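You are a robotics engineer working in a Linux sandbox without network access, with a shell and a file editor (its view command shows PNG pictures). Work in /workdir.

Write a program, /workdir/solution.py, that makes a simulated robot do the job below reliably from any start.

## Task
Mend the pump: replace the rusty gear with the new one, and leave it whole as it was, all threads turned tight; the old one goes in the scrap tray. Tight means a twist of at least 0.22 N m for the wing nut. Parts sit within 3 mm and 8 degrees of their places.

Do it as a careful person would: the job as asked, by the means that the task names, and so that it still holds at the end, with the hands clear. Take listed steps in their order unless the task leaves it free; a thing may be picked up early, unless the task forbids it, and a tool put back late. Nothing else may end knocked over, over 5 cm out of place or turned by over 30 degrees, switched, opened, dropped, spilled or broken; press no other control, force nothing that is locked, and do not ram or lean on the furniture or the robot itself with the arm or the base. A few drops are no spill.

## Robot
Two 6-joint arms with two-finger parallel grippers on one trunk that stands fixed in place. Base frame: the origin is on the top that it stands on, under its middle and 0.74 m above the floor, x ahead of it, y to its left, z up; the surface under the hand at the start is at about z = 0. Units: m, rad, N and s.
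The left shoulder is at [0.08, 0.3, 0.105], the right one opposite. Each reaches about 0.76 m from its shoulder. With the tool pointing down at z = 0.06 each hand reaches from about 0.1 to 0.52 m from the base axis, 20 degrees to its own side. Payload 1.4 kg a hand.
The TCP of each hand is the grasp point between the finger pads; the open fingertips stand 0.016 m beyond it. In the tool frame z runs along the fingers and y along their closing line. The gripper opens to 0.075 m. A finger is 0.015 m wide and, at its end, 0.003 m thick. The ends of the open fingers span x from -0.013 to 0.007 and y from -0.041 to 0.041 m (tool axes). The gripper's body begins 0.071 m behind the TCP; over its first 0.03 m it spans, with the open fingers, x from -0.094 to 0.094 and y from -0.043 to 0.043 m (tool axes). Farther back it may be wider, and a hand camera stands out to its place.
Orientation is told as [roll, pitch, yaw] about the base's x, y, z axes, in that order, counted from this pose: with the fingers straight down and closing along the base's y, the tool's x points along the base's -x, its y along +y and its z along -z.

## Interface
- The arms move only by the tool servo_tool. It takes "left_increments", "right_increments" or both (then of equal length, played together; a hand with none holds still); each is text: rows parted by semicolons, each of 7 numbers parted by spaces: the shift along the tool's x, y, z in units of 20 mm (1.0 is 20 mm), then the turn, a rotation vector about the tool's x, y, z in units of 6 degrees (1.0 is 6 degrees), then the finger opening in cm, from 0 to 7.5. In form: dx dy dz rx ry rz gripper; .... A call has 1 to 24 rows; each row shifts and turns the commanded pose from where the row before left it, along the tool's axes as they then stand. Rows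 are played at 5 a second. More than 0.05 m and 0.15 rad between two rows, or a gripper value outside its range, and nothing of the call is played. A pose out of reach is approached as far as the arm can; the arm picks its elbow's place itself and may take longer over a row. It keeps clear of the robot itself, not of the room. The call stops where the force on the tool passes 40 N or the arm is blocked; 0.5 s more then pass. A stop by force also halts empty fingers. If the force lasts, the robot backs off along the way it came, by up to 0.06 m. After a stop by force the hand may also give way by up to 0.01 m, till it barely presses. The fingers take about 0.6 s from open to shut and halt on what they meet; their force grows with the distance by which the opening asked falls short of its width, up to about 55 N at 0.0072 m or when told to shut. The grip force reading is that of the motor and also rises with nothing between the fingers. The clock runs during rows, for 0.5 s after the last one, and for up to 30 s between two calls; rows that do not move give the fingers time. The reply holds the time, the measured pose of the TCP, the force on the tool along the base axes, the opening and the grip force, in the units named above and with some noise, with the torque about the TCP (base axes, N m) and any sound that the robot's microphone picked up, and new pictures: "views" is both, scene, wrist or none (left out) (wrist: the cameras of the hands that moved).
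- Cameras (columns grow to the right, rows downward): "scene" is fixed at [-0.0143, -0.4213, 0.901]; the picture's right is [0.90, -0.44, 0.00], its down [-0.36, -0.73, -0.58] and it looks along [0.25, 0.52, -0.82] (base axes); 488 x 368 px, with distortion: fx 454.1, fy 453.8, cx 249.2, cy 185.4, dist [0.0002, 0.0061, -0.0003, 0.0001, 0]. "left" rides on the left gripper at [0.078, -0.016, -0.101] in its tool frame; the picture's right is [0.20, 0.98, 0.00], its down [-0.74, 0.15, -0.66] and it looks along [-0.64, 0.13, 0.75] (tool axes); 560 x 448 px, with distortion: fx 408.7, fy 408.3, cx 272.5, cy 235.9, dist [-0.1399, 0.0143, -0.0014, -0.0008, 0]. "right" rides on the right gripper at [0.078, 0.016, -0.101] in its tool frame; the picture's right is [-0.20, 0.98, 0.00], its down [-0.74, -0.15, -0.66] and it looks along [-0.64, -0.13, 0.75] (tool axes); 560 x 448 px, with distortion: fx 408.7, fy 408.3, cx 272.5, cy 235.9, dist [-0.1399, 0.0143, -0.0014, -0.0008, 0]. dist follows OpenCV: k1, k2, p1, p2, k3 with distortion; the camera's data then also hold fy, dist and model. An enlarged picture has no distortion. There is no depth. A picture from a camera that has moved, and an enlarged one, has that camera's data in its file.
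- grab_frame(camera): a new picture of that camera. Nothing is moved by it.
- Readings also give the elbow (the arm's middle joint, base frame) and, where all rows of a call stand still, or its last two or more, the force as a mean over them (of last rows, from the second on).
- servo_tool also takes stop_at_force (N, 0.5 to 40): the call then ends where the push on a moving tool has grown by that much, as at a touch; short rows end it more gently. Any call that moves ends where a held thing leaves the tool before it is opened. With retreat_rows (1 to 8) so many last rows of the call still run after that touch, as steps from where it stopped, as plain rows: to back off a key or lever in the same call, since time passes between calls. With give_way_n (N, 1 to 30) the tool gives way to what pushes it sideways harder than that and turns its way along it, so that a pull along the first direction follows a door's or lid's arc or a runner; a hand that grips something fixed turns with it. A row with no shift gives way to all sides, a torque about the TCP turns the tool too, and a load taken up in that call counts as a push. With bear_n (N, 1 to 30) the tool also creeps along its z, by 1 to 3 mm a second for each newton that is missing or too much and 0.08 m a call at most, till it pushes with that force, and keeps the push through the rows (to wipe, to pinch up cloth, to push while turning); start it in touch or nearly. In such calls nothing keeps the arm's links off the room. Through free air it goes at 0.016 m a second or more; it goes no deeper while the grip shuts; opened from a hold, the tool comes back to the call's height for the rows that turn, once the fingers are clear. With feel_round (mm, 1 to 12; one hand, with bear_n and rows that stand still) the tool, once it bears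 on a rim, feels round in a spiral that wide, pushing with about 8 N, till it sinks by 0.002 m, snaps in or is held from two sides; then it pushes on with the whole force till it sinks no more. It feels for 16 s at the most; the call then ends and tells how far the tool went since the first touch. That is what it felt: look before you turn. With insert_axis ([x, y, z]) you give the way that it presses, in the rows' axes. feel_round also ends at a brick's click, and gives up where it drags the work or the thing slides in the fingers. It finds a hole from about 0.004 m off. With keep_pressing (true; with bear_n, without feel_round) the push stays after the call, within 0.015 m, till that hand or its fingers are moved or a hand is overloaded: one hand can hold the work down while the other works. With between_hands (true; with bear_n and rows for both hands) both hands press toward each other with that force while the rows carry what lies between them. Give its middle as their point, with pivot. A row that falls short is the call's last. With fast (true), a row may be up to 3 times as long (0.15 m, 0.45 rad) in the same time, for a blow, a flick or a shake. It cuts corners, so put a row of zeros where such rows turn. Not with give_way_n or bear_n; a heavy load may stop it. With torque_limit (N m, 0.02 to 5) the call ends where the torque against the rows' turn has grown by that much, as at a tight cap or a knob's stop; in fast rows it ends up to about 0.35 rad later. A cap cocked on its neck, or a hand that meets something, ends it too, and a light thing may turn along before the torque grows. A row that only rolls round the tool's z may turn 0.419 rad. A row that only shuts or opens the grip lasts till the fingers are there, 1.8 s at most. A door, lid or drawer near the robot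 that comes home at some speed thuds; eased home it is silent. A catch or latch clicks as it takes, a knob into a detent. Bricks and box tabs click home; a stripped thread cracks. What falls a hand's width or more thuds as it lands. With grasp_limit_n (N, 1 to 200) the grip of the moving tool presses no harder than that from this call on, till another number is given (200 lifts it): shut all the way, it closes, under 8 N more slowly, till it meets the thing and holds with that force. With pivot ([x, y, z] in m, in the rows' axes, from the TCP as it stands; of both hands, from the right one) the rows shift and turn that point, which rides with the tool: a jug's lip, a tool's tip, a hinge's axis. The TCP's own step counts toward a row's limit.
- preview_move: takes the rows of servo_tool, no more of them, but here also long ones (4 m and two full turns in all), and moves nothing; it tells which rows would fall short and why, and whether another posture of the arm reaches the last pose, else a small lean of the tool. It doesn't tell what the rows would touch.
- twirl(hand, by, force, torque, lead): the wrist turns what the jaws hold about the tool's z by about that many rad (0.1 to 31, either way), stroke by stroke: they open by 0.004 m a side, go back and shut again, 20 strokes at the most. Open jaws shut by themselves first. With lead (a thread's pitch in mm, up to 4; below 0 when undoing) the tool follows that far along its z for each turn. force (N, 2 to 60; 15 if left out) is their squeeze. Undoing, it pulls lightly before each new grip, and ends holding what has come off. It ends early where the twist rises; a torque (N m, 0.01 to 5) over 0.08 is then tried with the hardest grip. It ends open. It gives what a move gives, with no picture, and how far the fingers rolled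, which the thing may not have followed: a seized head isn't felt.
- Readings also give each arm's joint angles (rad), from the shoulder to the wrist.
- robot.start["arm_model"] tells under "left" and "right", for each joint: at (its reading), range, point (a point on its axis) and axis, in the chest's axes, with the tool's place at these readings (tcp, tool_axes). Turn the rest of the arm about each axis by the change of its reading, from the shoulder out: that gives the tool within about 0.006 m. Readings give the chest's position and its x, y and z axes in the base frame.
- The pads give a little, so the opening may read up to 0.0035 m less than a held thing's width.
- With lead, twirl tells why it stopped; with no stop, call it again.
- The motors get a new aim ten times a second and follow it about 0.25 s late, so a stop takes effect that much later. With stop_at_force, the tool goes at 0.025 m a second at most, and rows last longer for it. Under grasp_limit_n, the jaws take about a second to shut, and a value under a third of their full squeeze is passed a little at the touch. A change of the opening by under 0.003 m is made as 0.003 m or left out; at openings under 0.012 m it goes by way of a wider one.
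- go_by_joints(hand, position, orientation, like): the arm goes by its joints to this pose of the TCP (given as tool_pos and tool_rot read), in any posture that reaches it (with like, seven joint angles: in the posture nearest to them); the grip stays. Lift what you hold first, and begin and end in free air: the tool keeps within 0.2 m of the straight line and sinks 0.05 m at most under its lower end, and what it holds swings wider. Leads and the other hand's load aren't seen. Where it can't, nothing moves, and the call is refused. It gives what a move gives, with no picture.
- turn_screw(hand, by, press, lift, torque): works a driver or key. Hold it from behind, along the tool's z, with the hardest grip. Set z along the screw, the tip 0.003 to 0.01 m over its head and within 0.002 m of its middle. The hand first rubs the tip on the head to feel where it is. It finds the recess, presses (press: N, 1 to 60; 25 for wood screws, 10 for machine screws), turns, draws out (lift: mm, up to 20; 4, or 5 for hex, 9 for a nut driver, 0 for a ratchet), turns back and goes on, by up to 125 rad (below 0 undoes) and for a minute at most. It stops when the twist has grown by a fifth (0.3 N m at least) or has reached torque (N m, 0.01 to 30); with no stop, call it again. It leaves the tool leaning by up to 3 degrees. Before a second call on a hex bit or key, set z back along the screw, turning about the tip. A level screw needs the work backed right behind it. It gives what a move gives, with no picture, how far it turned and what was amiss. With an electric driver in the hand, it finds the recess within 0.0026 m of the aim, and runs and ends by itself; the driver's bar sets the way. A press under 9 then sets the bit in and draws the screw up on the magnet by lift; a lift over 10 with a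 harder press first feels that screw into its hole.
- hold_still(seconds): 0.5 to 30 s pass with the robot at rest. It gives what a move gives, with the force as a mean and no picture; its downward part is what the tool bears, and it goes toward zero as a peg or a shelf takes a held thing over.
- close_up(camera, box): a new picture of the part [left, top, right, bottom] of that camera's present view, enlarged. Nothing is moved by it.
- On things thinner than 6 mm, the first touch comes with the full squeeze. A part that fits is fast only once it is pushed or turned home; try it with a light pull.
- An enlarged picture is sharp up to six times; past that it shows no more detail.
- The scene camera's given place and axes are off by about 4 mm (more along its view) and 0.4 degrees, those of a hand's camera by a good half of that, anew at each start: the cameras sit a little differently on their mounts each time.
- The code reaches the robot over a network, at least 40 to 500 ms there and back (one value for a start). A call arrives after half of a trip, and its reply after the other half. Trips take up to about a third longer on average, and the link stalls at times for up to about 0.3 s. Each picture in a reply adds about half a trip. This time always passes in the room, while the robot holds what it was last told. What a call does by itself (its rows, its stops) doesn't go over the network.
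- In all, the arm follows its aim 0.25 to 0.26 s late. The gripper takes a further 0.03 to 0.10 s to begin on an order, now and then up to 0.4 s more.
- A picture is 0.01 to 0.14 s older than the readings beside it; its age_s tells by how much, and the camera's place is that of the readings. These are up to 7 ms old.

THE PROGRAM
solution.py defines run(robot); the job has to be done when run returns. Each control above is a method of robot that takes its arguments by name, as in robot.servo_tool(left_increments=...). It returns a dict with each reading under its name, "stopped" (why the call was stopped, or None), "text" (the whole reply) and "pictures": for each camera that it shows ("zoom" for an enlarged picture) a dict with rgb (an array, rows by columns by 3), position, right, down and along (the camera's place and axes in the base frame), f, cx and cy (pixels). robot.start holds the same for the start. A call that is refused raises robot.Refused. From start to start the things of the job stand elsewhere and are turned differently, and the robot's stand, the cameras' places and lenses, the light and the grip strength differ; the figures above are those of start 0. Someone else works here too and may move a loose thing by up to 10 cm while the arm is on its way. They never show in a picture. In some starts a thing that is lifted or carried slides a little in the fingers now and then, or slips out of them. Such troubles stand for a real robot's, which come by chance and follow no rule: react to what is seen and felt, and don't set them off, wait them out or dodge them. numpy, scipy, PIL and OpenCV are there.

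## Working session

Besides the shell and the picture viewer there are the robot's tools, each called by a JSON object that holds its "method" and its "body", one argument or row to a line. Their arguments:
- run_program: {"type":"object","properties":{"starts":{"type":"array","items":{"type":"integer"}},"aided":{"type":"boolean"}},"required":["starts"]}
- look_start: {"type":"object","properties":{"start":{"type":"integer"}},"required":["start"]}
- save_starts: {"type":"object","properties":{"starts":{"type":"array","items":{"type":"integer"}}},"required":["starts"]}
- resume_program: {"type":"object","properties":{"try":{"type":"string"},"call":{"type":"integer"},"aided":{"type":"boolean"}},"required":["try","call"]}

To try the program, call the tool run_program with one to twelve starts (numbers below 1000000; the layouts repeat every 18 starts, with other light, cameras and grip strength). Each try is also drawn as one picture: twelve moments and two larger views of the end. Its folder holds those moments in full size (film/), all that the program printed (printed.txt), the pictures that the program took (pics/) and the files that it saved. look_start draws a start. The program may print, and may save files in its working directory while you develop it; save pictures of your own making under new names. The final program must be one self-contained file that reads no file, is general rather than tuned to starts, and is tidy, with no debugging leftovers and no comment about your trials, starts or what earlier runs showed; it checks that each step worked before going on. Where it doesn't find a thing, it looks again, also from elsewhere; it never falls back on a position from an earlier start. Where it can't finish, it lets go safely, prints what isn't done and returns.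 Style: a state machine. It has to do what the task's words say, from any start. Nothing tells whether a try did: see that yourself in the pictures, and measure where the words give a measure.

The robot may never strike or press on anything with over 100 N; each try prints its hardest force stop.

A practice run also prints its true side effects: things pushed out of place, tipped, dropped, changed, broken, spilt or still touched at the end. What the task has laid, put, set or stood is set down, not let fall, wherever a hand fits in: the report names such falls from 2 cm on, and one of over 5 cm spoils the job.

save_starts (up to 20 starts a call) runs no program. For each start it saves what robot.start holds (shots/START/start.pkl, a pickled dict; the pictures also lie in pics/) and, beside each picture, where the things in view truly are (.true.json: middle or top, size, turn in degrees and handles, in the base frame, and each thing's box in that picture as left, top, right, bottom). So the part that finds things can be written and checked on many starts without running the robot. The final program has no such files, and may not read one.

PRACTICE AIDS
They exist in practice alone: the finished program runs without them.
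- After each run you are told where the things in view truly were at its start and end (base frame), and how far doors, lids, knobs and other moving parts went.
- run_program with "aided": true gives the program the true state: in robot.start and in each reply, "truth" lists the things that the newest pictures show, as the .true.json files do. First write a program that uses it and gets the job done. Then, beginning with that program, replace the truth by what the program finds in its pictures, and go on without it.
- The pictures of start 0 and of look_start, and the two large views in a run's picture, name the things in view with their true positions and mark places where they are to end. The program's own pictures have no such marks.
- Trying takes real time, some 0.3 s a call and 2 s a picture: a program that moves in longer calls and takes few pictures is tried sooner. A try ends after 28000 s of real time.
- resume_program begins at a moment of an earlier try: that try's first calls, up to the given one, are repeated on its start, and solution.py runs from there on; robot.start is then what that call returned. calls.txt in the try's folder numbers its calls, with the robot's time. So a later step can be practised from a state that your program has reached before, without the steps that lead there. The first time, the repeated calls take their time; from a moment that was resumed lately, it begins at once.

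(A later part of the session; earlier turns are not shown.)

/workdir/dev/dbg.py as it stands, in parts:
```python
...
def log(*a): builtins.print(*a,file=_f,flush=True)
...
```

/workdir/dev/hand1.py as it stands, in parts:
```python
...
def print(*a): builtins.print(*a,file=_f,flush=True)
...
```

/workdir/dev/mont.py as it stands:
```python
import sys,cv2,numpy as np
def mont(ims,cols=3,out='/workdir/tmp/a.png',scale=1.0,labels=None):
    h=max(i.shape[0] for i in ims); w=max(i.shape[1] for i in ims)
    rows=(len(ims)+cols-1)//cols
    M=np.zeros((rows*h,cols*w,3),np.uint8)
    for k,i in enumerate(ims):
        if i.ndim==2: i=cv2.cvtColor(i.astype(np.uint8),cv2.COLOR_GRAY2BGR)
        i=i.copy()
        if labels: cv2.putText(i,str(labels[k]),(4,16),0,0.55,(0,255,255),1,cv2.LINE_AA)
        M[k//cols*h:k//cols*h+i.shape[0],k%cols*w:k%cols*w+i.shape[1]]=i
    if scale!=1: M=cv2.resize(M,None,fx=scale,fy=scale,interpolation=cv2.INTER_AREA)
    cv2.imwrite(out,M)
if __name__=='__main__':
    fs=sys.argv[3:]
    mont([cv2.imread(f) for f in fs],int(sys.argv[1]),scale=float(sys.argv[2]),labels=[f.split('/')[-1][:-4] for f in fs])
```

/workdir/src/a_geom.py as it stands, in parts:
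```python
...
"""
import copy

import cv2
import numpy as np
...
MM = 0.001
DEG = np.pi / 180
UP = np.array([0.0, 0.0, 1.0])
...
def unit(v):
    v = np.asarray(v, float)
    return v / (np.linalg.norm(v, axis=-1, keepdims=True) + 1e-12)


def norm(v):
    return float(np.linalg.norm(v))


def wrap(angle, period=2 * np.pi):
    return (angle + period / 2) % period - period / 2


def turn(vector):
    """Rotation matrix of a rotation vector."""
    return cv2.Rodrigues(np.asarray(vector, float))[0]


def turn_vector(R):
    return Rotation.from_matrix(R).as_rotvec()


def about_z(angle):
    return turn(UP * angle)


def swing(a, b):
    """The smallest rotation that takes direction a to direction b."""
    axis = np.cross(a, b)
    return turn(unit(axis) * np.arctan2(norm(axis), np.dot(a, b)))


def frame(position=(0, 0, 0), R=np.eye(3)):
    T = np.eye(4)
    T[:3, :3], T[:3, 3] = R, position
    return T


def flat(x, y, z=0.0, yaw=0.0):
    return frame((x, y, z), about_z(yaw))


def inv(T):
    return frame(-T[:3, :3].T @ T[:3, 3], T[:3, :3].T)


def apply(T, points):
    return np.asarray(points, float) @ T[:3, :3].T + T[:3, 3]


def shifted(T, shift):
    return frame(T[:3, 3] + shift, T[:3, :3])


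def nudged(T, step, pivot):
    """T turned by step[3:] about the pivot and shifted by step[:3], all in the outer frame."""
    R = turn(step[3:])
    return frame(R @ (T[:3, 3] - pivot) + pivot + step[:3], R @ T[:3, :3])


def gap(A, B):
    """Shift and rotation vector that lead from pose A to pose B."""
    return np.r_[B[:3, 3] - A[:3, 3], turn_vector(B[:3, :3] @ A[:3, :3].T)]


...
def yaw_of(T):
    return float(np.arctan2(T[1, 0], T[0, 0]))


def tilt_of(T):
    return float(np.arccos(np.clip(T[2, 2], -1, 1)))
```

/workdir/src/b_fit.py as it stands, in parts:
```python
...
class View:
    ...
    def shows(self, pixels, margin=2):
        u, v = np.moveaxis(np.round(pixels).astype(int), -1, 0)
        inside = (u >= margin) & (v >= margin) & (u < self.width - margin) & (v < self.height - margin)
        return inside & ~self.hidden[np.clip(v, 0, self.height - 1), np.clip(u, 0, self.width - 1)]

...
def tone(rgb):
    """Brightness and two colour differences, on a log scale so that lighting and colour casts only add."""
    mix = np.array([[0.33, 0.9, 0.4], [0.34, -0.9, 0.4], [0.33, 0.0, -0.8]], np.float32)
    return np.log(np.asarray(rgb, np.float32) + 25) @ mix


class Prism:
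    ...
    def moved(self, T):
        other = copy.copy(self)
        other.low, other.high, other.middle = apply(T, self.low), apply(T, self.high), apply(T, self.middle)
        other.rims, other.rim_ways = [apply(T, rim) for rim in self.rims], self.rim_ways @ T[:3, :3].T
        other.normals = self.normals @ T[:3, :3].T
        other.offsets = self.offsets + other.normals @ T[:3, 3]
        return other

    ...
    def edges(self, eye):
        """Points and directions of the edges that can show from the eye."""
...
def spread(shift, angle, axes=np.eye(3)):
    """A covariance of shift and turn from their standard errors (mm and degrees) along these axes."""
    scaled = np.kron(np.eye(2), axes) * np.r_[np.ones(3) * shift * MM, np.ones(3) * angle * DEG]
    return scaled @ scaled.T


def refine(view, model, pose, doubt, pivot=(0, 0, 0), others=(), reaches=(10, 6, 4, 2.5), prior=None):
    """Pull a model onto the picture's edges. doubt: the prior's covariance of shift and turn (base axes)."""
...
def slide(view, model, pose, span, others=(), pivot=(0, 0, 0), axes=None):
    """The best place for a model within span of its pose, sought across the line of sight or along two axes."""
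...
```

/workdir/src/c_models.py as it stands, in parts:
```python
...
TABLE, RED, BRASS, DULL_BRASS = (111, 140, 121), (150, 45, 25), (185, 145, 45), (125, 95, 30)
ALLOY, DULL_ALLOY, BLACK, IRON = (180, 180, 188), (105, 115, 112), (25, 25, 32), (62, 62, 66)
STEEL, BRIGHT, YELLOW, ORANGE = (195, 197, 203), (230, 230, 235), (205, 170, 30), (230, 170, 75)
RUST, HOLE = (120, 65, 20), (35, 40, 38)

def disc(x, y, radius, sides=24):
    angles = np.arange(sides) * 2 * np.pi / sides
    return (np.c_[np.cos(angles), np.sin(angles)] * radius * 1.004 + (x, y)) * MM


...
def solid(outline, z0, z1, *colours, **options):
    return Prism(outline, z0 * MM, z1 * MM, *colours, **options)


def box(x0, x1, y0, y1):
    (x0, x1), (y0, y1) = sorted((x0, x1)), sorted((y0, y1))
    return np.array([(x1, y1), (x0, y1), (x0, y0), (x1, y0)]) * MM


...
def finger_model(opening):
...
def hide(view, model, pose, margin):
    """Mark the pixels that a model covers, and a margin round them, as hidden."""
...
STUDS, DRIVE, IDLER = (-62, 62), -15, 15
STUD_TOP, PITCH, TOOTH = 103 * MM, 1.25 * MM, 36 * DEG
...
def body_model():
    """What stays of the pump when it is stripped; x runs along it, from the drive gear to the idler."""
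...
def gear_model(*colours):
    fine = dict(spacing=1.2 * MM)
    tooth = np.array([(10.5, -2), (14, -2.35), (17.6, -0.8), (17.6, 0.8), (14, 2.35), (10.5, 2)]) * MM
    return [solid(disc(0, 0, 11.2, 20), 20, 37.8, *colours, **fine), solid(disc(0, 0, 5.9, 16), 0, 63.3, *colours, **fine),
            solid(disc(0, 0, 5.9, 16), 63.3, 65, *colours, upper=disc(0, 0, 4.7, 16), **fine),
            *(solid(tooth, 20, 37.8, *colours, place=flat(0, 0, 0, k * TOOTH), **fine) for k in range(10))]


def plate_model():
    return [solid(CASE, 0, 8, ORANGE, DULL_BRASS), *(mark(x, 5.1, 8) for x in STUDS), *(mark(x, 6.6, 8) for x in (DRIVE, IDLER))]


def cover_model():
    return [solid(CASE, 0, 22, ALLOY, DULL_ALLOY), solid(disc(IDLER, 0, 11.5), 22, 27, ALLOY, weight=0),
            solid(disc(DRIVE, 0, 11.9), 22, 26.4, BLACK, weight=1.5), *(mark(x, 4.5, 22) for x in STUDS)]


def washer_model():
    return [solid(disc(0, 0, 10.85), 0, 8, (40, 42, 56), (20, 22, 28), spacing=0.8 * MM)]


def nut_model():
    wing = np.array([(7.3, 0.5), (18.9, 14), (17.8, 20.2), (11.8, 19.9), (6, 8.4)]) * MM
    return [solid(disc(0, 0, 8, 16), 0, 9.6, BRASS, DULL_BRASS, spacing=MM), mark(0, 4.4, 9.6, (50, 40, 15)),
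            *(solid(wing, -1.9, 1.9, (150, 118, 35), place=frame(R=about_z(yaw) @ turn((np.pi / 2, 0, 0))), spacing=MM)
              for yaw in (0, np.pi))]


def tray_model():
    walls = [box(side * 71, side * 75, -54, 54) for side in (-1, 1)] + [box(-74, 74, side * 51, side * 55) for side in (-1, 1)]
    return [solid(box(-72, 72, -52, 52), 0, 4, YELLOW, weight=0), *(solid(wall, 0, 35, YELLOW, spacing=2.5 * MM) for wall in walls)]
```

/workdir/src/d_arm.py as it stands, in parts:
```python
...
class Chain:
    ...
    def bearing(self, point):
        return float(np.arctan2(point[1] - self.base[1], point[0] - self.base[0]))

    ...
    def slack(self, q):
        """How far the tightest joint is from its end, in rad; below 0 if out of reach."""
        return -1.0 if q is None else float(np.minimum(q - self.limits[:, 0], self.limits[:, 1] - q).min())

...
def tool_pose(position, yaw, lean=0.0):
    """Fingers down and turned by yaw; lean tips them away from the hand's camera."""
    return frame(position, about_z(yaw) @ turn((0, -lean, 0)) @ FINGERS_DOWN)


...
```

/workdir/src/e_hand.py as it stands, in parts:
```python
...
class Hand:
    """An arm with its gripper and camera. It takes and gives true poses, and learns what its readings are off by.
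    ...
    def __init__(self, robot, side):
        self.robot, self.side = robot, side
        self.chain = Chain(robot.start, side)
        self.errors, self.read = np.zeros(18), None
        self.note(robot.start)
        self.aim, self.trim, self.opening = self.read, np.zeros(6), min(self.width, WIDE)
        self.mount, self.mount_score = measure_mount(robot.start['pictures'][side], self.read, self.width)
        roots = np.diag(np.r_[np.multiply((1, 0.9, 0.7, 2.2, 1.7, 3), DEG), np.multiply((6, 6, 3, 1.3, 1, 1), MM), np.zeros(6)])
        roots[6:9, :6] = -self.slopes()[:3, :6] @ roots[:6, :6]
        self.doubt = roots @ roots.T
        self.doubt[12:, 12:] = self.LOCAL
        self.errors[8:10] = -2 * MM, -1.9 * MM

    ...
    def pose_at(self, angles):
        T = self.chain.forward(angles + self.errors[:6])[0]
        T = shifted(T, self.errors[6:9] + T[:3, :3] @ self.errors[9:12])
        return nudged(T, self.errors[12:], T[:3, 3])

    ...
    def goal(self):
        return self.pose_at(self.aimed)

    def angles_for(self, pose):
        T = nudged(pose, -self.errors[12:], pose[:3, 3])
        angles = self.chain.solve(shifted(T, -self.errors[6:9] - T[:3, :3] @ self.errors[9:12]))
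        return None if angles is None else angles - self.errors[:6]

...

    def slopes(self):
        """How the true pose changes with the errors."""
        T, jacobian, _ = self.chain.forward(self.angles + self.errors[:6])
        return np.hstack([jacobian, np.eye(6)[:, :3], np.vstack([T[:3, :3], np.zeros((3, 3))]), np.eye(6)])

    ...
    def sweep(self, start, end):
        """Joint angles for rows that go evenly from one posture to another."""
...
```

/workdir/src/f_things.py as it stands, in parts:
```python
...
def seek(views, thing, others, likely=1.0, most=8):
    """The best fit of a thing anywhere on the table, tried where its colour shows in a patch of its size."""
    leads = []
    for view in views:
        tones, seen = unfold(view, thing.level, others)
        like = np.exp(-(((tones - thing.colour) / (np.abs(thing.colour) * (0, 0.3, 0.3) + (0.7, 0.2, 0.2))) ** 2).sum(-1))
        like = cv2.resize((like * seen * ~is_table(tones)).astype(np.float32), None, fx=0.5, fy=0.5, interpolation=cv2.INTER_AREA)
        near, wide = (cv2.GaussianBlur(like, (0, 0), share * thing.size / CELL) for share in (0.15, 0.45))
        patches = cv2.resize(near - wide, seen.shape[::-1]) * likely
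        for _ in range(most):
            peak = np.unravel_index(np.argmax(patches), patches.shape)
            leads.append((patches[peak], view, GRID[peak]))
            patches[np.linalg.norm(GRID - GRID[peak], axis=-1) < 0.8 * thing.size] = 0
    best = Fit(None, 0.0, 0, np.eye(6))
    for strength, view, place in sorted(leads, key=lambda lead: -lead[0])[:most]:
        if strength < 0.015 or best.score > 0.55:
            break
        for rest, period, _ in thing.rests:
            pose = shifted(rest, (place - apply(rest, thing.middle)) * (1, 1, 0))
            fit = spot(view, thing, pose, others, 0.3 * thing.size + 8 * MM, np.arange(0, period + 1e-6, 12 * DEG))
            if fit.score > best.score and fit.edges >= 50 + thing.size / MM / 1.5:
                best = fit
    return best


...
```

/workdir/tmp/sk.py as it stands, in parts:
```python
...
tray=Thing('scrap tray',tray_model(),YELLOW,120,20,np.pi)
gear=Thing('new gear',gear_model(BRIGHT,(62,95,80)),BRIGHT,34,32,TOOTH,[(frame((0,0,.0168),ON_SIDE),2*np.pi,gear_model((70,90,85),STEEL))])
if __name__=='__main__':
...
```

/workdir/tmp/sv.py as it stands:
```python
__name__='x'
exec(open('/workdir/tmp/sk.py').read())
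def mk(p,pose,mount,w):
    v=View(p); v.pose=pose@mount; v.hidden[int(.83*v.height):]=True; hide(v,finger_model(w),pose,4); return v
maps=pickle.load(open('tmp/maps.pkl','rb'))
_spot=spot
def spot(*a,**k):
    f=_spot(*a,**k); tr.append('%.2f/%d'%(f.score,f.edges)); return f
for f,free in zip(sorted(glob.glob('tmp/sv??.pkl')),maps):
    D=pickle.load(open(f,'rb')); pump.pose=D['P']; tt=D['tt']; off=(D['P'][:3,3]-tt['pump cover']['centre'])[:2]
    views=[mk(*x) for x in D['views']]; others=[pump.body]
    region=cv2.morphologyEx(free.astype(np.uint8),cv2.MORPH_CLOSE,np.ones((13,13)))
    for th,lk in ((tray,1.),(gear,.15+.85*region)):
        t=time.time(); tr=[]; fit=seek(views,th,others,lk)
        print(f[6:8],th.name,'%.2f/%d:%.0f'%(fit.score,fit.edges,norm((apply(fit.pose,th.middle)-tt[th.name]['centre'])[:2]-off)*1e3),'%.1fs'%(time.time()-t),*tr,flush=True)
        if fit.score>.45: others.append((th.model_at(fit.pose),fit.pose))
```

```bash
cd /workdir && sed -i 's/for share in (0.15, 0.45))/for share in (0.15, 0.4))/; s/patches = cv2.resize(near - wide,/patches = cv2.resize(near - 2 * wide,/; s/if strength < 0.015 or best.score > 0.55:/if strength < 0.01 or best.score > 0.5:/' src/f_things.py && sed -i 's/gear_model(BRIGHT,(62,95,80)),BRIGHT,34,32/gear_model((160,158,165),(72,97,82)),(165,163,170),34,32/' tmp/sk.py && python3 tmp/sv.py | cut -c1-200
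```

```text
36 scrap tray 0.54/148:9 2.5s 0.54/148
36 new gear 0.47/280:2 11.1s 0.47/280 0.12/186 0.42/322 0.17/175 0.04/185 0.04/257 0.18/287 0.13/312 0.11/284 0.19/231 0.12/319 0.14/214 0.11/294 0.23/156 0.12/284 0.13/311
38 scrap tray 0.67/178:4 2.8s 0.67/178
38 new gear 0.55/217:1 5.5s 0.17/305 0.38/296 0.19/301 0.42/180 0.13/325 0.55/217
39 scrap tray 0.68/183:5 4.5s 0.72/96 0.47/165 0.47/152 0.68/79 0.68/183
39 new gear 0.60/300:0 3.4s 0.33/308 0.11/302 0.60/300 0.19/187
41 scrap tray 0.53/151:13 2.7s 0.53/151
41 new gear 0.43/283:1 9.8s 0.41/304 0.18/301 0.43/283 0.14/231 0.38/299 0.14/219 0.42/329 0.14/318 0.08/295 0.13/295 0.43/198 0.17/225 0.08/309 0.26/126 0.10/290 0.18/186
42 scrap tray 0.64/155:4 2.3s 0.64/155
42 new gear 0.52/331:0 6.9s 0.11/168 0.10/215 0.01/304 0.03/198 0.38/299 0.16/299 0.09/296 0.10/315 0.07/299 0.29/183 0.52/331 0.16/206
44 scrap tray 0.71/151:4 2.0s 0.71/151
44 new gear 0.59/136:0 6.4s 0.41/326 0.15/314 0.42/328 0.17/309 0.35/307 0.16/322 0.44/278 0.20/222 0.43/316 0.19/301 0.59/136 0.30/97
45 scrap tray 0.68/161:4 2.3s 0.73/101 0.68/161
45 new gear 0.56/135:1 3.3s 0.24/189 0.20/304 0.56/135 0.18/158
48 scrap tray 0.57/187:5 2.0s 0.57/187
48 new gear 0.54/321:2 4.8s 0.43/321 0.12/204 0.45/312 0.14/224 0.43/300 0.12/210 0.54/321 0.15/300
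49 scrap tray 0.63/162:3 2.7s 0.62/122 0.65/124 0.63/162
49 new gear 0.58/263:2 9.4s 0.40/304 0.17/214 0.37/332 0.17/305 0.41/322 0.13/290 0.40/206 0.17/298 0.45/306 0.13/304 0.58/263 0.36/67
50 scrap tray 0.61/132:5 3.4s 0.37/163 0.31/179 0.61/132
50 new gear 0.61/339:1 7.0s 0.41/340 0.22/261 0.44/314 0.22/214 0.09/236 0.17/194 0.47/305 0.18/214 0.08/303 0.13/254 0.61/339 0.24/155
51 scrap tray 0.58/137:7 3.8s 0.57/56 0.43/184 0.58/137
51 new gear 0.59/207:1 4.3s 0.39/328 0.17/304 0.20/83 0.37/63 0.59/207 0.21/191
53 scrap tray 0.60/162:4 3.3s 0.55/116 0.60/162
53 new gear 0.46/328:0 11.4s 0.40/302 0.14/315 0.36/302 0.21/299 0.44/302 0.16/289 0.46/328 0.14/202 0.34/331 0.18/283 0.12/174 0.13/188 0.10/289 0.16/308 0.08/286 0.16/161
```

```bash
cd /workdir
grep -h "scrap" runs/013_start43/log.txt | head; cat runs/013_start43/printed.txt | tail -30; python3 - <<'EOF'
import json
d=json.load(open('/workdir/shots/0/pics/000_scene.true.json')); print({k:v for k,v in d.items() if k!='things'})
import pickle
L=pickle.load(open('/workdir/runs/013_start43/log.pkl','rb'))
print([t for t in L[-3]['truth'] if 'scrap' in t['name'] or 'gear' in t['name']])
EOF
grep -o "stopped in row.*" runs/*/log.txt | sed 's/.*hand): //' | cut -c1-100 | sort | uniq -c | sort -rn | head
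```

```text
{'name': 'scrap', 'top': [0.458, -0.167, 0.004], 'size': [0.144, 0.104], 'yaw': -67.0}
{'name': 'scrap tray', 'centre': [0.458, -0.167, 0.018], 'size': [0.15, 0.11, 0.035], 'yaw': -67.0, 'tilt': 0, 'foot_top_z': [0.0, 0.035]}
{'time_s': 0.0}
[{'name': 'drive gear', 'centre': [0.34, 0.135, 0.058], 'size': [0.036, 0.034, 0.082], 'yaw': -90.0, 'tilt': 0, 'foot_top_z': [0.017, 0.099]}, {'name': 'new gear', 'centre': [0.163, 0.101, 0.033], 'size': [0.036, 0.034, 0.065], 'yaw': -170.0, 'tilt': 0, 'foot_top_z': [0.0, 0.065]}, {'name': 'rusty gear', 'centre': [0.168, 0.173, 0.033], 'size': [0.036, 0.034, 0.065], 'yaw': -119.0, 'tilt': 0, 'foot_top_z': [0.0, 0.065]}, {'name': 'scrap', 'top': [0.458, -0.167, 0.004], 'size': [0.144, 0.104], 'yaw': -67.0}, {'name': 'scrap tray', 'centre': [0.458, -0.167, 0.018], 'size': [0.15, 0.11, 0.035], 'yaw': -67.0, 'tilt': 0, 'foot_top_z': [0.0, 0.035]}, {'name': 'gear block', 'centre': [0.26, -0.145, 0.013], 'size': [0.17, 0.06, 0.026], 'yaw': -90.0, 'tilt': 0, 'foot_top_z': [0.0, 0.026]}]
     17 the force on the tool changed by as much as was asked; the commanded pose now lies on the row's line
      4 the held thing left the tool; the commanded pose is now the measured one
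      1 the torque grew by the amount asked; the commanded pose is now the measured one
```

```bash
cd /workdir && cat > src/f_things.py <<'EOF'


# ---------------------------------------------------------------- finding things

CELL = 2.5 * MM
GRID = np.stack(np.meshgrid(np.arange(-0.2, 0.75, CELL), np.arange(-0.7, 0.7, CELL), [0.0], indexing='ij'), -1)[:, :, 0]
SEEN = 0.34


def cells(points):
    index = np.round((np.asarray(points)[..., :2] - GRID[0, 0, :2]) / CELL).astype(int)
    return np.clip(index[..., 0], 0, GRID.shape[0] - 1), np.clip(index[..., 1], 0, GRID.shape[1] - 1)


def grown(grid, margin):
    size = 2 * max(round(margin / CELL), 1) + 1
    return cv2.dilate(grid.astype(np.float32), cv2.getStructuringElement(cv2.MORPH_ELLIPSE, (size, size)))


def depth_in(mask):
    """How far each cell lies within a mask."""
    return cv2.distanceTransform(mask.astype(np.uint8), cv2.DIST_L2, 5) * CELL


def is_table(tones):
    green, warm = np.moveaxis(tones[..., 1:] - tone(TABLE)[1:], -1, 0)
    return (green < 0.075) & (green > -0.2) & (np.abs(warm) < 0.13) & (green - warm < 0.085) & (tones[..., 0] > 3.9)


def unfold(view, z, others):
    """The picture laid out on the level at height z, without its colour cast, and which cells it shows there."""
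    view = copy.copy(view)
    view.hidden = view.hidden.copy()
    for model, pose in others:
        hide(view, model, pose, 2)
    points = apply(inv(view.pose), GRID + UP * z)
    pixels = view.pixels(points)
    seen = view.shows(pixels) & (points[..., 2] > 0.6 * np.linalg.norm(points, axis=-1))
    tones = view.sample(pixels, 0.8)
    sample = view.smoothed[0.8][::4, ::4].reshape(-1, 3)
    table = sample[(np.abs(sample[:, 1] - sample[:, 2] + 0.2) < 0.11) & (np.abs(sample[:, 2]) < 0.2) & (sample[:, 0] > 4.4)]
    return tones - (np.median(table, 0) - tone(TABLE) if len(table) > 200 else 0), seen


class Thing:
    """Something to be found in pictures. Its pose is None while it is not known where it is.

    looks: its colour from above, the size and height of that patch in mm, and the turn after which it looks alike.
    rests: the ways in which it can lie, each with such a turn and the model for it.
    """

    def __init__(self, name, model, looks, other_rests=()):
        colour, size, level, self.period = looks
        self.name, self.colour, self.size, self.level = name, tone(colour), size * MM, level * MM
        self.rests = [(np.eye(4), self.period, model), *other_rests]
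        self.shell = shell(model, 5 * MM)
        self.middle = (self.shell.min(0) + self.shell.max(0)) / 2
        self.pose = self.last_pose = None

    def model_at(self, pose):
        return min(self.rests, key=lambda rest: abs(rest[0][2, 2] - pose[2, 2]))[2]

    def shown_by(self, fit):
        return fit.score > SEEN and fit.edges >= 25 + self.size / MM * 0.85

    def spot(self, view, pose, others, span, turns=(0.0,), doubt=spread((6, 6, 1.5), (0.8, 0.8, 8))):
        """Fit it within span of this pose, and turned about the vertical by about one of the turns."""
        model, centre = self.model_at(pose), apply(pose, self.middle)
        tries = [slide(view, model, nudged(pose, np.r_[0, 0, 0, UP * angle], centre), span, others, self.middle, np.eye(3)[:2])
                 for angle in turns]
        fits = [refine(view, model, start, doubt, self.middle, others, (8, 5, 3, 2.5))
                for start, _ in sorted(tries, key=lambda found: -found[1])[:2]]
        return max(fits, key=lambda fit: fit.score + self.shown_by(fit))

    def leads(self, views, others, likely, most):
        """Views and places where its colour shows in a patch of its size, the most telling first."""
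        leads, tolerance = [], np.abs(self.colour) * (0, 0.3, 0.3) + (0.7, 0.2, 0.2)
        for view in views:
            tones, seen = unfold(view, self.level, others)
            like = np.exp(-(((tones - self.colour) / tolerance) ** 2).sum(-1)) * seen * ~is_table(tones)
            like = cv2.resize(like.astype(np.float32), None, fx=0.5, fy=0.5, interpolation=cv2.INTER_AREA)
            near, wide = (cv2.GaussianBlur(like, (0, 0), share * self.size / CELL) for share in (0.15, 0.4))
            patches = cv2.resize(near - 2 * wide, seen.shape[::-1]) * likely
            for _ in range(most):
                peak = np.unravel_index(np.argmax(patches), patches.shape)
                leads.append((patches[peak], view, GRID[peak]))
                patches[np.linalg.norm(GRID - GRID[peak], axis=-1) < 0.8 * self.size] = 0
        return [(view, place) for strength, view, place in sorted(leads, key=lambda lead: -lead[0])[:most] if strength > 0.01]

    def seek(self, views, others, likely=1.0, most=8, **options):
        """Its pose on the table as these views show it, or None."""
        fits = []
        for view, place in self.leads(views, others, likely, most):
            for rest, period, _ in self.rests:
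                pose = shifted(rest, (place - apply(rest, self.middle)) * (1, 1, 0))
                turns = np.arange(0, max(period, DEG) - 1e-6, 12 * DEG)
                fits.append(self.spot(view, pose, others, 0.3 * self.size + 8 * MM, turns, **options))
            fits = sorted(filter(self.shown_by, fits), key=lambda fit: -fit.score)
            if fits and fits[0].score > 0.48:
                break
        return fits[0].pose if fits else None


class Part(Thing):
    """A part of the pump. Its place is 'pump', 'table', 'tray' or 'hand'.

    seat: x and z of its foot on the pump, and the height from which it goes on. handling: its thickness between
    the pads, the opening to get at it, the fingertips' height above its foot, and how far it pulls the arm down.
    """
    PAD = 11 * MM

    def __init__(self, name, model, looks, seat, handling, other_rests=()):
        super().__init__(name, model, looks, other_rests)
        x, z, self.clear = np.multiply(seat, MM)
        self.seat = flat(x, 0, z)
        self.thickness, self.opening, self.tips, self.sag = np.multiply(handling, MM)
        self.round = self.period < 1
        self.place = 'pump'

    def grips(self):
        """Tool poses in the part's frame that come from above and close along a level line, each with its kind."""
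        if tilt_of(self.pose) < 30 * DEG:
            spins, leans = range(0, 360, 15 if self.round else 180), (0, 3, 6, 9, 12, 16, 20, 25, -5, -10)
        else:
            spins = np.arctan2(self.pose[2, 1], self.pose[2, 0]) / DEG + np.array([0, 180])
            leans = [sign * lean for lean in (40, 45, 50, 55, 60, 70, 80, 90) for sign in (-1, 1)]
        for spin in spins:
            for lean in leans:
                touch = self.tips + 3.6 * MM * np.cos(lean * DEG) + 6 * MM * abs(np.sin(lean * DEG))
                grip = tool_pose((0, 0, touch), spin * DEG, lean * DEG) @ frame((0, 0, -self.PAD))
                if (self.pose @ grip)[2, 2] < -0.5:
                    yield (lean, self.round or spin), grip

    def squared(self, grip):
        """A grip as it is once the pads have centred the part and lie flat on it."""
        touch, closing = apply(grip, (0, 0, self.PAD)), unit(grip[:3, 1] * (1, 1, 0))
        return nudged(grip, np.r_[-closing * (touch @ closing), turn_vector(swing(grip[:3, 1], closing))], touch)
EOF
cat >> src/c_models.py <<'EOF'


def hand_model(opening):
    """What of a hand may touch something: fingers, body, camera and wrist."""
    return finger_model(opening) + [solid(box(-94, 94, -62, 62), -105, -71, BLACK, spacing=9 * MM),
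                                    solid(box(55, 105, -45, 45), -130, -85, BLACK, spacing=9 * MM),
                                    solid(box(-75, 75, -45, 45), -200, -105, BLACK, spacing=20 * MM)]


def shell(model, spacing):
    """Points all over a model, about that far apart or as far as those of its own edges."""
    points = []
    for prism in model:
        step = max(spacing, prism.spacing)
        high, low = (np.vstack([rim[::round(step / prism.spacing)], corners[::-(-len(corners) // 8)]])
                     for rim, corners in zip(prism.rims, (prism.high, prism.low)))
        points += [np.linspace(low, high, int(norm(high[0] - low[0]) / step / 1.5) + 2),
                   np.linspace(high, high.mean(0), 4)[1:, ::2], np.linspace(low, low.mean(0), 4)[1:, ::2]]
    return np.vstack([group.reshape(-1, 3) for group in points])
EOF
cat > src/g_bench.py <<'EOF'


# ---------------------------------------------------------------- the bench: what is where, and how to move it

class Relief:
    """How high things stand over the table, grown by several margins."""
    MARGINS = np.array([2, 4, 8, 14, 22]) * MM

    def __init__(self, heights):
        self.bare = depth_in(heights == 0)
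        self.levels = np.stack([grown(heights, margin) + margin for margin in self.MARGINS], -1)
        self.levels[..., -1] = np.maximum(self.levels[..., -1], 42 * MM)

    def clearance(self, points):
        """The widest margin that these points keep; 0 if they keep none."""
        return np.r_[0, self.MARGINS][(points[:, 2:] > self.levels[cells(points)]).all(0).sum()]


class Move:
    """One part to be taken by a hand with a grip and put on the pump, on the table or in the tray."""

    def __init__(self, part, place, hand, grip, onward=None):
        self.part, self.place, self.hand, self.grip = part, place, hand, grip
        self.onward = onward or hand
        self.rest = np.eye(4)
        self.goal, self.cost = None, np.inf


class Bench:
    def __init__(self, hands):
        self.hands = hands
        lying = frame((0, 0, 16.9 * MM), turn((0, np.pi / 2, 0)) @ about_z(TOOTH / 2))
        gear = (IDLER, 17.4, 63), (12, 25, 45, 0)
        rusty = gear_model(RUST, (75, 38, 12))
        self.old = Part('rusty gear', rusty, (RUST, 34, 32, TOOTH), *gear, [(lying, 2 * np.pi, rusty)])
        self.new = Part('new gear', gear_model(GREY, MIRRORED), (GREY, 34, 32, TOOTH), *gear,
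                        [(lying, 2 * np.pi, gear_model(MIRRORED, STEEL))])
        self.plate = Part('wear plate', plate_model(), (ORANGE, 100, 8, np.pi), (0, 55, 109), (56, 75, 3.2, 4))
        self.cover = Part('cover', cover_model(), (ALLOY, 100, 22, 2 * np.pi), (0, 63, 109), (56, 75, 5.5, 5))
        self.washers = [Part('washer', washer_model(), ((35, 37, 48), 22, 6, 0), (x, 85, 109), (22, 40, 3.2, 0)) for x in STUDS]
        self.nuts = [Part('wing nut', nut_model(), (BRASS, 24, 10, np.pi), (x, 93, 109), (16, 48, 3.4, 0)) for x in STUDS]
        self.new.place = 'table'
        self.stack = [self.plate, self.cover, *self.washers, *self.nuts]
        self.parts = [self.old, self.new, *self.stack]
        self.tight = set()
        self.tray = Thing('scrap tray', tray_model(), (YELLOW, 120, 20, np.pi))
        self.casing = body_model()
        self.pump = Thing('pump', self.landmark(), (RED, 110, 35, 2 * np.pi))
        self.drive_teeth = [prism.moved(flat(0, 0, 17.4 * MM)) for prism in gear_model((35, 38, 55), (14, 8, 10))]
        self.drive_phase = 0.0
        self.free = np.zeros(GRID.shape[:2], bool)

    def firm(self):
        """The parts on the pump that look the same each time."""
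        return [part for part in (self.plate, self.cover, *self.washers) if part.place == 'pump']

    def landmark(self):
        return self.casing + [prism.moved(part.seat) for part in self.firm() for prism in part.rests[0][2]]

    def bodies(self, *without):
        """Models and poses of all that is known."""
        known = [(thing.model_at(thing.pose), thing.pose) for thing in (self.tray, *self.parts)
                 if thing.pose is not None and thing not in without]
        return known + ([] if self.pump in without or self.pump.pose is None else [(self.casing, self.pump.pose)])

    def seat(self, part):
        return self.pump.pose @ part.seat

    def sight(self, hand):
        """Set a hand's errors right by its view of the pump."""
        return hand.sight(self.landmark(), self.pump.pose, self.bodies(self.pump, *self.firm()))

    def note_table(self, view):
        tones, seen = unfold(view, 0, self.bodies())
        self.free |= seen & is_table(tones)

    def find(self, thing, views, doubted=()):
        """Look for a loose thing, first of all on open table and not near the doubted places."""
        likely = 0.15 + 0.85 * (thing is self.tray or grown(~self.free, 0) * 0 + (depth_in(grown(self.free, 15 * MM) > 0) > 15 * MM))
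        for place in doubted:
            likely = likely * (np.linalg.norm(GRID - place * (1, 1, 0), axis=-1) > 20 * MM)
        thing.pose = thing.seek(views, self.bodies(thing), likely)
        if thing.pose is not None and thing.last_pose is not None and thing.period == np.pi:
            if abs(wrap(yaw_of(thing.pose) - yaw_of(thing.last_pose))) > np.pi / 2:
                thing.pose = thing.pose @ flat(0, 0, 0, np.pi)
        return thing.pose is not None

    def heights(self, bodies):
        heights = np.zeros(GRID.shape[:2], np.float32)
        solids = [apply(pose, np.vstack([prism.low, prism.high])) for model, pose in bodies for prism in model]
        for corners in sorted(solids, key=lambda corners: corners[:, 2].max()):
            outline = cv2.convexHull(np.stack(cells(corners)[::-1], -1).astype(np.int32))
            cv2.fillConvexPoly(heights, outline, float(corners[:, 2].max()))
        return heights

    def relief(self, *without):
        """Known things as they are. Where the table was never seen, something stands that is taller the wider it is."""
        standing = [part for part in self.parts if part.place == 'hand']
        self.free |= grown(self.heights(self.bodies(*standing)), 12 * MM) > 0
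        depth = depth_in(grown(depth_in(~self.free) > 10 * MM, 15 * MM) > 0)
        robot = [([solid(disc(0, 0, 48), 0, 80, BLACK), solid(disc(0, 0, 30), 0, 500, BLACK)], np.eye(4))]
        robot += [([solid(disc(0, 0, 60), 0, 130, BLACK)], frame(hand.chain.base)) for hand in self.hands]
        unknown = np.where(depth > 0, np.clip(2.2 * depth - 30 * MM, 30 * MM, 0.3), 0)
        return Relief(np.maximum(self.heights(self.bodies(*without, *standing) + robot), unknown))

    # ---- planning

    def way_out(self, move, pose, place):
        """The tool's poses from where a part stands at that place till it is clear of it."""
        part = move.part
        rise = {'pump': part.clear + 3 * MM - pose[2, 3], 'tray': 45 * MM, 'table': 25 * MM}[place]
        poses = [pose @ move.grip, shifted(pose, UP * (rise + part.sag)) @ move.grip]
        if place == 'pump' and part in self.nuts:
            first = move.hand.chain.bearing(pose[:3, 3]) - heading(poses[0])
            poses[1:] = [nudged(poses[0], np.r_[UP * z, UP * (first + angle * DEG)], pose[:3, 3])
                         for angle, z in ((-90, 8 * MM), (-45, 8 * MM), (0, 8 * MM), (45, 8 * MM), (90, rise))]
        return poses

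    def strain(self, move, pose, place, relief, points):
        """How awkward it is to take or put a part at this pose; inf if it can't be done."""
        poses = self.way_out(move, pose, place)
        angles = move.hand.angles_for(poses[0])
        if move.hand.chain.slack(angles) < 0.05 or not relief.clearance(apply(poses[0], points)):
            return np.inf
        room, roomy = move.hand.room(*poses), relief.clearance(apply(shifted(poses[0], UP * 12 * MM), points))
        lean = np.pi - tilt_of(poses[0])
        return np.inf if room < 0.05 else 0.04 / room + 3 * lean + 0.15 * abs(angles[5]) + 3 * MM / max(roomy, MM)

    def spots(self, move, relief):
        """Places for a part, each with its cost, the cheapest first."""
        part = move.part
        if move.place == 'pump':
            return [(0.0, self.seat(part)[:3, 3])]
        if move.place == 'tray':
            return [(abs(x) * 10, apply(self.tray.pose, (x, 0, 4 * MM))) for x in (0, -0.025, 0.025)]
        points = GRID[::8, ::8][relief.bare[::8, ::8] > 28 * MM + np.ptp(part.shell[:, 1]) / 2]
        costs = 2 * np.linalg.norm(points - part.pose[:3, 3] * (1, 1, 0), axis=1)
        for hand in (move.hand, move.onward):
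            out = points - hand.chain.base
            costs += 8 * np.maximum(np.abs(np.linalg.norm(out, axis=1) - 0.28) - 0.06, 0) + 20 * np.maximum(0.06 - out[:, 0], 0)
        return [(costs[i], points[i]) for i in np.argsort(costs)[:60]]

    def poses_at(self, move, point):
        """A part's poses at a point that leave the hand turned this way or that."""
        part = move.part
        if move.place == 'pump' and not part.round and part not in self.nuts:
            return [self.seat(part)]
        twists = (90,) if move.place == 'pump' and part in self.nuts else range(-105, 106, 15 if move.place == 'pump' else 35)
        yaws = [move.hand.chain.bearing(point) + twist * DEG - heading(move.rest @ move.grip) for twist in twists]
        if move.place == 'pump' and part is self.new:
            yaws = [self.meshing(yaw) for yaw in yaws]
        return [frame(point, about_z(yaw)) @ move.rest for yaw in yaws]

    def meshing(self, yaw):
        """The nearest turn of the idler at which its teeth go between those of the drive gear."""
        return yaw + wrap(yaw_of(self.pump.pose) + TOOTH / 2 - self.drive_phase - yaw, TOOTH)

    def aim(self, move, relief):
        """Choose where a move is to end; tells whether there is such a place."""
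        points, found = hand_shell(move.part.opening), 0
        move.goal, move.cost = None, np.inf
        for cost, point in self.spots(move, relief):
            poses = [pose for pose in self.poses_at(move, point)
                     if move.place != 'table' or relief.bare[cells(apply(pose, move.part.shell))].min() > 26 * MM]
            costs = [cost + self.strain(move, pose, move.place, relief, points) for pose in poses]
            if min(costs, default=np.inf) < move.cost:
                move.goal, move.cost = poses[int(np.argmin(costs))], min(costs)
            found += move.goal is not None
            if found > 5:
                break
        return move.goal is not None

    def plan(self, part, place):
        """The least awkward move that brings a part to a place or, where none does, nearer to it by way of the table."""
        relief, points, picks = self.relief(part), hand_shell(part.opening), {}
        for hand in self.hands:
            for kind, grip in part.grips():
                cost = self.strain(Move(part, place, hand, grip), part.pose, part.place, relief, points)
                if cost < picks.get((hand, kind), (np.inf,))[0] and self.fits_in(part, grip):
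                    picks[hand, kind] = cost, hand, grip
        upright, onward = np.eye(4), None
        as_it_lies = shifted(part.pose, -apply(part.pose, part.middle) * (1, 1, 0)) if tilt_of(part.pose) > 30 * DEG else upright
        ways = [(place, as_it_lies if place == 'tray' else upright)]
        if place != 'table':
            target = (self.tray.pose if place == 'tray' else self.seat(part))[:3, 3]
            onward = min(self.hands, key=lambda hand: norm(target - hand.chain.base))
            ways = ways * (place == 'tray' or as_it_lies is upright) + [('table', upright), ('table', as_it_lies)]
        for place, rest in ways:
            best, least = None, np.inf
            for cost, hand, grip in sorted(picks.values(), key=lambda pick: pick[0]):
                move = Move(part, place, hand, grip, onward)
                move.rest = rest
                if cost < least - 0.3 and (rest @ grip)[2, 2] < -0.4 and self.aim(move, relief) and cost + move.cost < least:
                    best, least = move, cost + move.cost
            if best:
                return best
        return None

    def fits_in(self, part, grip):
        """Whether the hand, with its fingers just off the part, is clear of it."""
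        points = apply(grip, hand_shell(part.thickness + 2 * MM))
        return all(prism.clearance(points).min() > 0 for prism in part.rests[0][2])

    def route(self, hand, end, points):
        """Rows of joint angles to the end posture, as low as leaves room for the hand and its load; None if none does."""
        relief, start, best, least = self.relief(), hand.aimed, None, np.inf
        for height in np.arange(0.03, 0.24, 0.025):
            stops = [start, hand.raised(start, height), hand.raised(end, height), end]
            way = [angles for a, b in zip(stops, stops[1:]) if norm(a - b) > 1e-6 for angles in hand.sweep(a, b) + [b]] or [end]
            poses = [hand.pose_at(a + (b - a) * share) for a, b in zip([start] + way, way) for share in (0, 1 / 3, 2 / 3)]
            poses.append(hand.pose_at(end))
            kept = np.array([relief.clearance(apply(pose, points)) for pose in poses])
            travelled = np.r_[0, np.cumsum([norm(gap(a, b) * (1, 1, 1, 0.05, 0.05, 0.05)) for a, b in zip(poses, poses[1:])])]
            wanted = np.minimum(kept[0] + 0.3 * travelled, kept[-1] + 0.3 * (travelled[-1] - travelled))
            wanted = np.r_[0, relief.MARGINS][np.searchsorted(relief.MARGINS, wanted, 'right')]
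            lack = np.maximum(wanted - kept, 0) / np.maximum(kept, MM)
            if (kept >= np.minimum(wanted, 4 * MM)).all() and lack.sum() + height < least:
                best, least = way, lack.sum() + height
            if best and least < 0.3:
                break
        return best
EOF
python3 - <<'EOF'
s=open('/workdir/src/c_models.py').read()
s=s.replace("RUST, HOLE = (120, 65, 20), (35, 40, 38)","RUST, GREY, MIRRORED, HOLE = (120, 65, 20), (162, 160, 167), (72, 97, 82), (35, 40, 38)")
i=s.index("def hand_model"); j=s.index("def shell")
s=s[:i]+s[j:]+'''

@functools.lru_cache(maxsize=None)
def hand_shell(opening):
    """Points on what of a hand may touch something: fingers, body, camera and wrist."""
    fingers = finger_model(opening)
    return np.vstack([shell(fingers[::3], 4 * MM), shell(fingers[1::3] + fingers[2::3], 8 * MM),
                      shell([solid(box(-94, 94, -62, 62), -105, -71, BLACK)], 10 * MM),
                      shell([solid(box(55, 105, -45, 45), -130, -85, BLACK), solid(box(-75, 75, -45, 45), -200, -105, BLACK)], 20 * MM)])
'''
open('/workdir/src/c_models.py','w').write(s)
s=open('/workdir/src/a_geom.py').read()
s=s.replace("import copy\n","import copy\nimport functools\n")
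s+='''

def heading(tool):
    """Which way a hand faces: the turn of its closing line about the vertical."""
    return float(np.arctan2(-tool[0, 1], tool[1, 1]))
'''
open('/workdir/src/a_geom.py','w').write(s)
s=open('/workdir/src/e_hand.py').read()
s=s.replace('''    def slopes(self):''','''    def within_reach(self, pose):
        """Joint angles for this pose or else for one that leans outward and is drawn in as little as will do."""
        outward = unit((pose[:3, 3] - self.chain.base) * (1, 1, 0))
        for step in range(40):
            change = np.r_[-outward * max(step - 8, 0) * 12 * MM, np.cross(outward, UP) * min(step, 11) * 2.5 * DEG]
            angles = self.angles_for(nudged(pose, change, pose[:3, 3]))
            if self.chain.slack(angles) > 0.04:
                return angles
        return None

    def raised(self, angles, height):
        """The posture above this one with the tool at that height, unless it is higher already."""
        pose = self.pose_at(angles)
        higher = self.within_reach(shifted(pose, UP * (height - pose[2, 3]))) if height > pose[2, 3] + 4 * MM else None
        return angles if higher is None else higher

    def slopes(self):''')
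s=s.replace("np.multiply((6, 6, 3, 1.3, 1, 1), MM)","np.multiply((8, 8, 3, 1.3, 1, 1), MM)")
open('/workdir/src/e_hand.py','w').write(s)
s=open('/workdir/src/g_bench.py').read()
s=s.replace("(thing is self.tray or grown(~self.free, 0) * 0 + (depth_in(grown(self.free, 15 * MM) > 0) > 15 * MM))","(thing is self.tray or depth_in(grown(self.free, 15 * MM) > 0) > 15 * MM)")
open('/workdir/src/g_bench.py','w').write(s)
EOF
cat > tmp/pl.py <<'EOF'
exec(open('/workdir/dev/dv.py').read())
class Fake:
    def __init__(s,start): s.start=start
def show(T): return '(%.0f %.0f %.0f)'%tuple(T[:3,3]*1e3)
def layout(k):
    """bench from truth; free map from boxes"""
    S=pickle.load(open(f'shots/{k}/start.pkl','rb')); tt={}
    for f in glob.glob(f'shots/{k}/pics/*.true.json'):
        for t in json.load(open(f))['things']: tt[t['name']]=t
    hands=[Hand(Fake(S),s) for s in ('right','left')]; B=Bench(hands)
    for h in hands: h.errors[:]=0
    c=tt['pump cover']; B.pump.pose=flat(*c['centre'][:2],0,c['yaw']*DEG)
    for p in B.parts: p.pose=B.seat(p)
    G={0:(.066,-.141),1:(.252,.019),2:(.305,-.041),3:(.186,.187),4:(.161,.139),5:(.172,.055),6:(.435,.035),7:(.163,.101),8:(.22,.186),9:(.348,.054),10:(.175,.214),11:(.202,-.006),12:(.37,-.225),13:(.429,.023),14:(.297,-.082),15:(.093,.064),16:(.105,.079),17:(.385,-.01)}[k]
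    B.new.pose=flat(*G,0,.3)
    if k==2:
        r=B.new.rests[1][0]; B.new.pose=flat(*G,0,GY)@shifted(r,-apply(r,B.new.middle)*(1,1,0))
    t=tt['scrap tray']; B.tray.pose=flat(*t['centre'][:2],0,t['yaw']*DEG)
    others=[([solid(box(-t['size'][0]*500,t['size'][0]*500,-t['size'][1]*500,t['size'][1]*500),0,10,BLACK)],flat(*t['centre'][:2],0,t['yaw']*DEG)) for n,t in tt.items() if n in('pump leaflet','gear block','wiper roll')]
    others+=[([solid(box(-35,35,-100,100),0,10,BLACK)],flat(.06,y,0)) for y in (-.3,.3)]
    B.free=(B.heights(others)==0)&(GRID[...,0]>-.06)&(abs(GRID[...,1])<.6)
    return B,tt
GY=-21*DEG
if __name__=='__main__':
  for k in [int(a) for a in sys.argv[1:]] or range(18):
    B,tt=layout(k); out=[]; t0=time.time()
    for part,place in [(p,'table') for p in B.stack[::-1]]+[(B.old,'tray'),(B.new,'pump')]+[(p,'pump') for p in B.stack]:
        for n in range(4):
            m=B.plan(part,place)
            if m is None: out.append('!!!%s NONE'%part.name); break
            T=part.pose@m.grip; T2=m.goal@m.grip; ch=m.hand.chain
            out.append('%s%s:%s l%.0f h%.0f>%.0f%s'%(part.name.split()[0][:3],'' if m.place==place else '*',m.hand.side[0].upper(),np.arctan2(m.grip[0,2]*m.grip[1,1]-m.grip[1,2]*m.grip[0,1],-m.grip[2,2])/DEG,wrap(heading(T)-ch.bearing(T[:3,3]))/DEG,wrap(heading(T2)-ch.bearing(T2[:3,3]))/DEG,show(m.goal) if m.place=='table' else ''))
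            part.pose,part.place=m.goal,m.place
            if m.place==place: break
    print(k,'%.0fs'%(time.time()-t0),' | '.join(out),flush=True)
EOF
python3 tmp/pl.py 0 2 12
```

```text
0 4s win:L l0 h-37>0(140 60 0) | win:L l0 h-57>70(280 300 0) | was:L l0 h-7>0(160 -0 0) | was:L l0 h3>0(260 400 0) | cov:L l0 h-45>0(220 460 0) | wea:L l0 h-45>-35(120 500 0) | rus:R l12 h24>0 | new:L l3 h-89>-40 | wea:L l0 h-35>-45 | cov:L l0 h0>-45 | was:L l0 h0>0 | was:L l0 h0>0 | win:L l0 h70>90 | win:L l0 h0>90
2 2s win:L l0 h-63>0(240 120 0) | win:L l0 h-86>0(340 380 0) | was:L l0 h-3>0(300 80 0) | was:L l0 h4>0(280 360 0) | cov:L l0 h-74>0(280 440 0) | wea:L l0 h-74>0(120 80 0) | rus:L l0 h-71>-105 | !!!new gear NONE | wea:L l0 h0>-74 | cov:L l0 h0>-74 | was:L l0 h0>0 | was:L l0 h0>0 | win:L l0 h0>90 | win:L l0 h0>90
12 3s win:R l3 h47>-35(340 -140 0) | win:L l0 h-52>0(340 180 0) | was:R l-0 h107>-35(280 -140 0) | was:L l0 h83>-35(240 100 0) | cov:L l6 h-45>0(320 260 0) | wea:L l6 h-45>0(340 380 0) | rus:L l6 h-44>0 | new:R l0 h4>-119 | wea:L l6 h0>-45 | cov:L l6 h0>-45 | was:L l0 h-35>75 | was:R l-0 h-35>-105 | win:L l0 h0>90 | win:R l3 h-35>90
```

```bash
cd /workdir && cat > tmp/pl2.py <<'EOF'
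__name__='x'
exec(open('/workdir/tmp/pl.py').read())
B,tt=layout(2); part=B.new; rel=B.relief(part); pts=hand_shell(part.opening); print(len(pts),part.pose)
for h in B.hands:
    for kind,g in part.grips():
        T=part.pose@g; P=apply(T,pts); bad=P[P[:,2]<=rel.levels[cells(P)][:,0]]
        print(h.side[0],kind[0],'h%.0f'%(wrap(heading(T)-h.chain.bearing(T[:3,3]))/DEG),'room %.2f'%h.room(T),rel.clearance(P),B.fits_in(part,g),apply(inv(T),bad).mean(0)*1e3 if len(bad) else '')
im=np.clip(rel.levels[...,0]*2000,0,255)[::-1,::-1]; cv2.imwrite('tmp/a.png',cv2.resize(im,None,fx=1.6,fy=1.6))
EOF
python3 tmp/pl2.py
```

```text
2034 [[ 0.1107  0.3408  0.9336  0.2747]
 [ 0.2885  0.8879 -0.3584 -0.0294]
 [-0.9511  0.309   0.      0.0169]
 [ 0.      0.      0.      1.    ]]
r -40 h116 room -0.40 0.0 True [ 32.8388 -14.5057 -32.8623]
r -45 h116 room -0.33 0.0 True [ 19.0322 -20.2302 -22.2561]
r -50 h116 room -0.26 0.0 True [ 18.4621 -19.6598 -20.8476]
r -55 h116 room -0.20 0.0 True [ 10.7461 -18.4644 -13.5793]
r -60 h116 room -0.14 0.0 True [  4.0734 -16.6268  -6.8834]
r -70 h116 room -0.02 0.0 True [  5.1403 -16.8526  -6.3485]
r -80 h115 room 0.08 0.0 True [  6.0181 -17.9026  -7.09  ]
r -90 h115 room 0.17 0.002 False 
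r 40 h-64 room -0.25 0.0 True [-22.8279   7.4633 -22.0638]
r 45 h-64 room -0.15 0.0 True [-17.2065   8.9137 -16.0811]
r 50 h-64 room -0.06 0.0 True [-16.3845  10.1727 -13.9004]
r 55 h-64 room 0.02 0.0 True [-14.3673   9.5809 -10.8709]
r 60 h-64 room 0.10 0.0 True [-12.2088  10.1491  -8.5875]
r 70 h-64 room 0.25 0.0 True [-12.4349  12.5853  -7.5618]
r 80 h-65 room 0.38 0.0 True [-12.6661  15.0108  -6.8026]
r 90 h-65 room 0.49 0.0 True [-14.8697  16.0064  -0.0321]
l -40 h-149 room -1.00 0.0 True [ 32.8388 -14.5057 -32.8623]
l -45 h-149 room -1.00 0.0 True [ 19.0322 -20.2302 -22.2561]
l -50 h-149 room -1.00 0.0 True [ 18.4621 -19.6598 -20.8476]
l -55 h-149 room -1.00 0.0 True [ 10.7461 -18.4644 -13.5793]
l -60 h-148 room -1.00 0.0 True [  4.0734 -16.6268  -6.8834]
l -70 h-148 room -0.57 0.0 True [  5.1403 -16.8526  -6.3485]
l -80 h-148 room -0.52 0.0 True [  6.0181 -17.9026  -7.09  ]
l -90 h-148 room -0.47 0.002 False 
l 40 h31 room -1.00 0.0 True [-22.8279   7.4633 -22.0638]
l 45 h31 room -1.00 0.0 True [-17.2065   8.9137 -16.0811]
l 50 h31 room -1.00 0.0 True [-16.3845  10.1727 -13.9004]
l 55 h31 room -1.00 0.0 True [-14.3673   9.5809 -10.8709]
l 60 h32 room -1.00 0.0 True [-12.2088  10.1491  -8.5875]
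l 70 h32 room -1.00 0.0 True [-12.4349  12.5853  -7.5618]
l 80 h32 room -1.00 0.0 True [-12.6661  15.0108  -6.8026]
l 90 h32 room 0.24 0.0 True [-14.8697  16.0064  -0.0321][ WARN:0@0.516] global loadsave.cpp:1063 imwrite_ Unsupported depth image for selected encoder is fallbacked to CV_8U.
```

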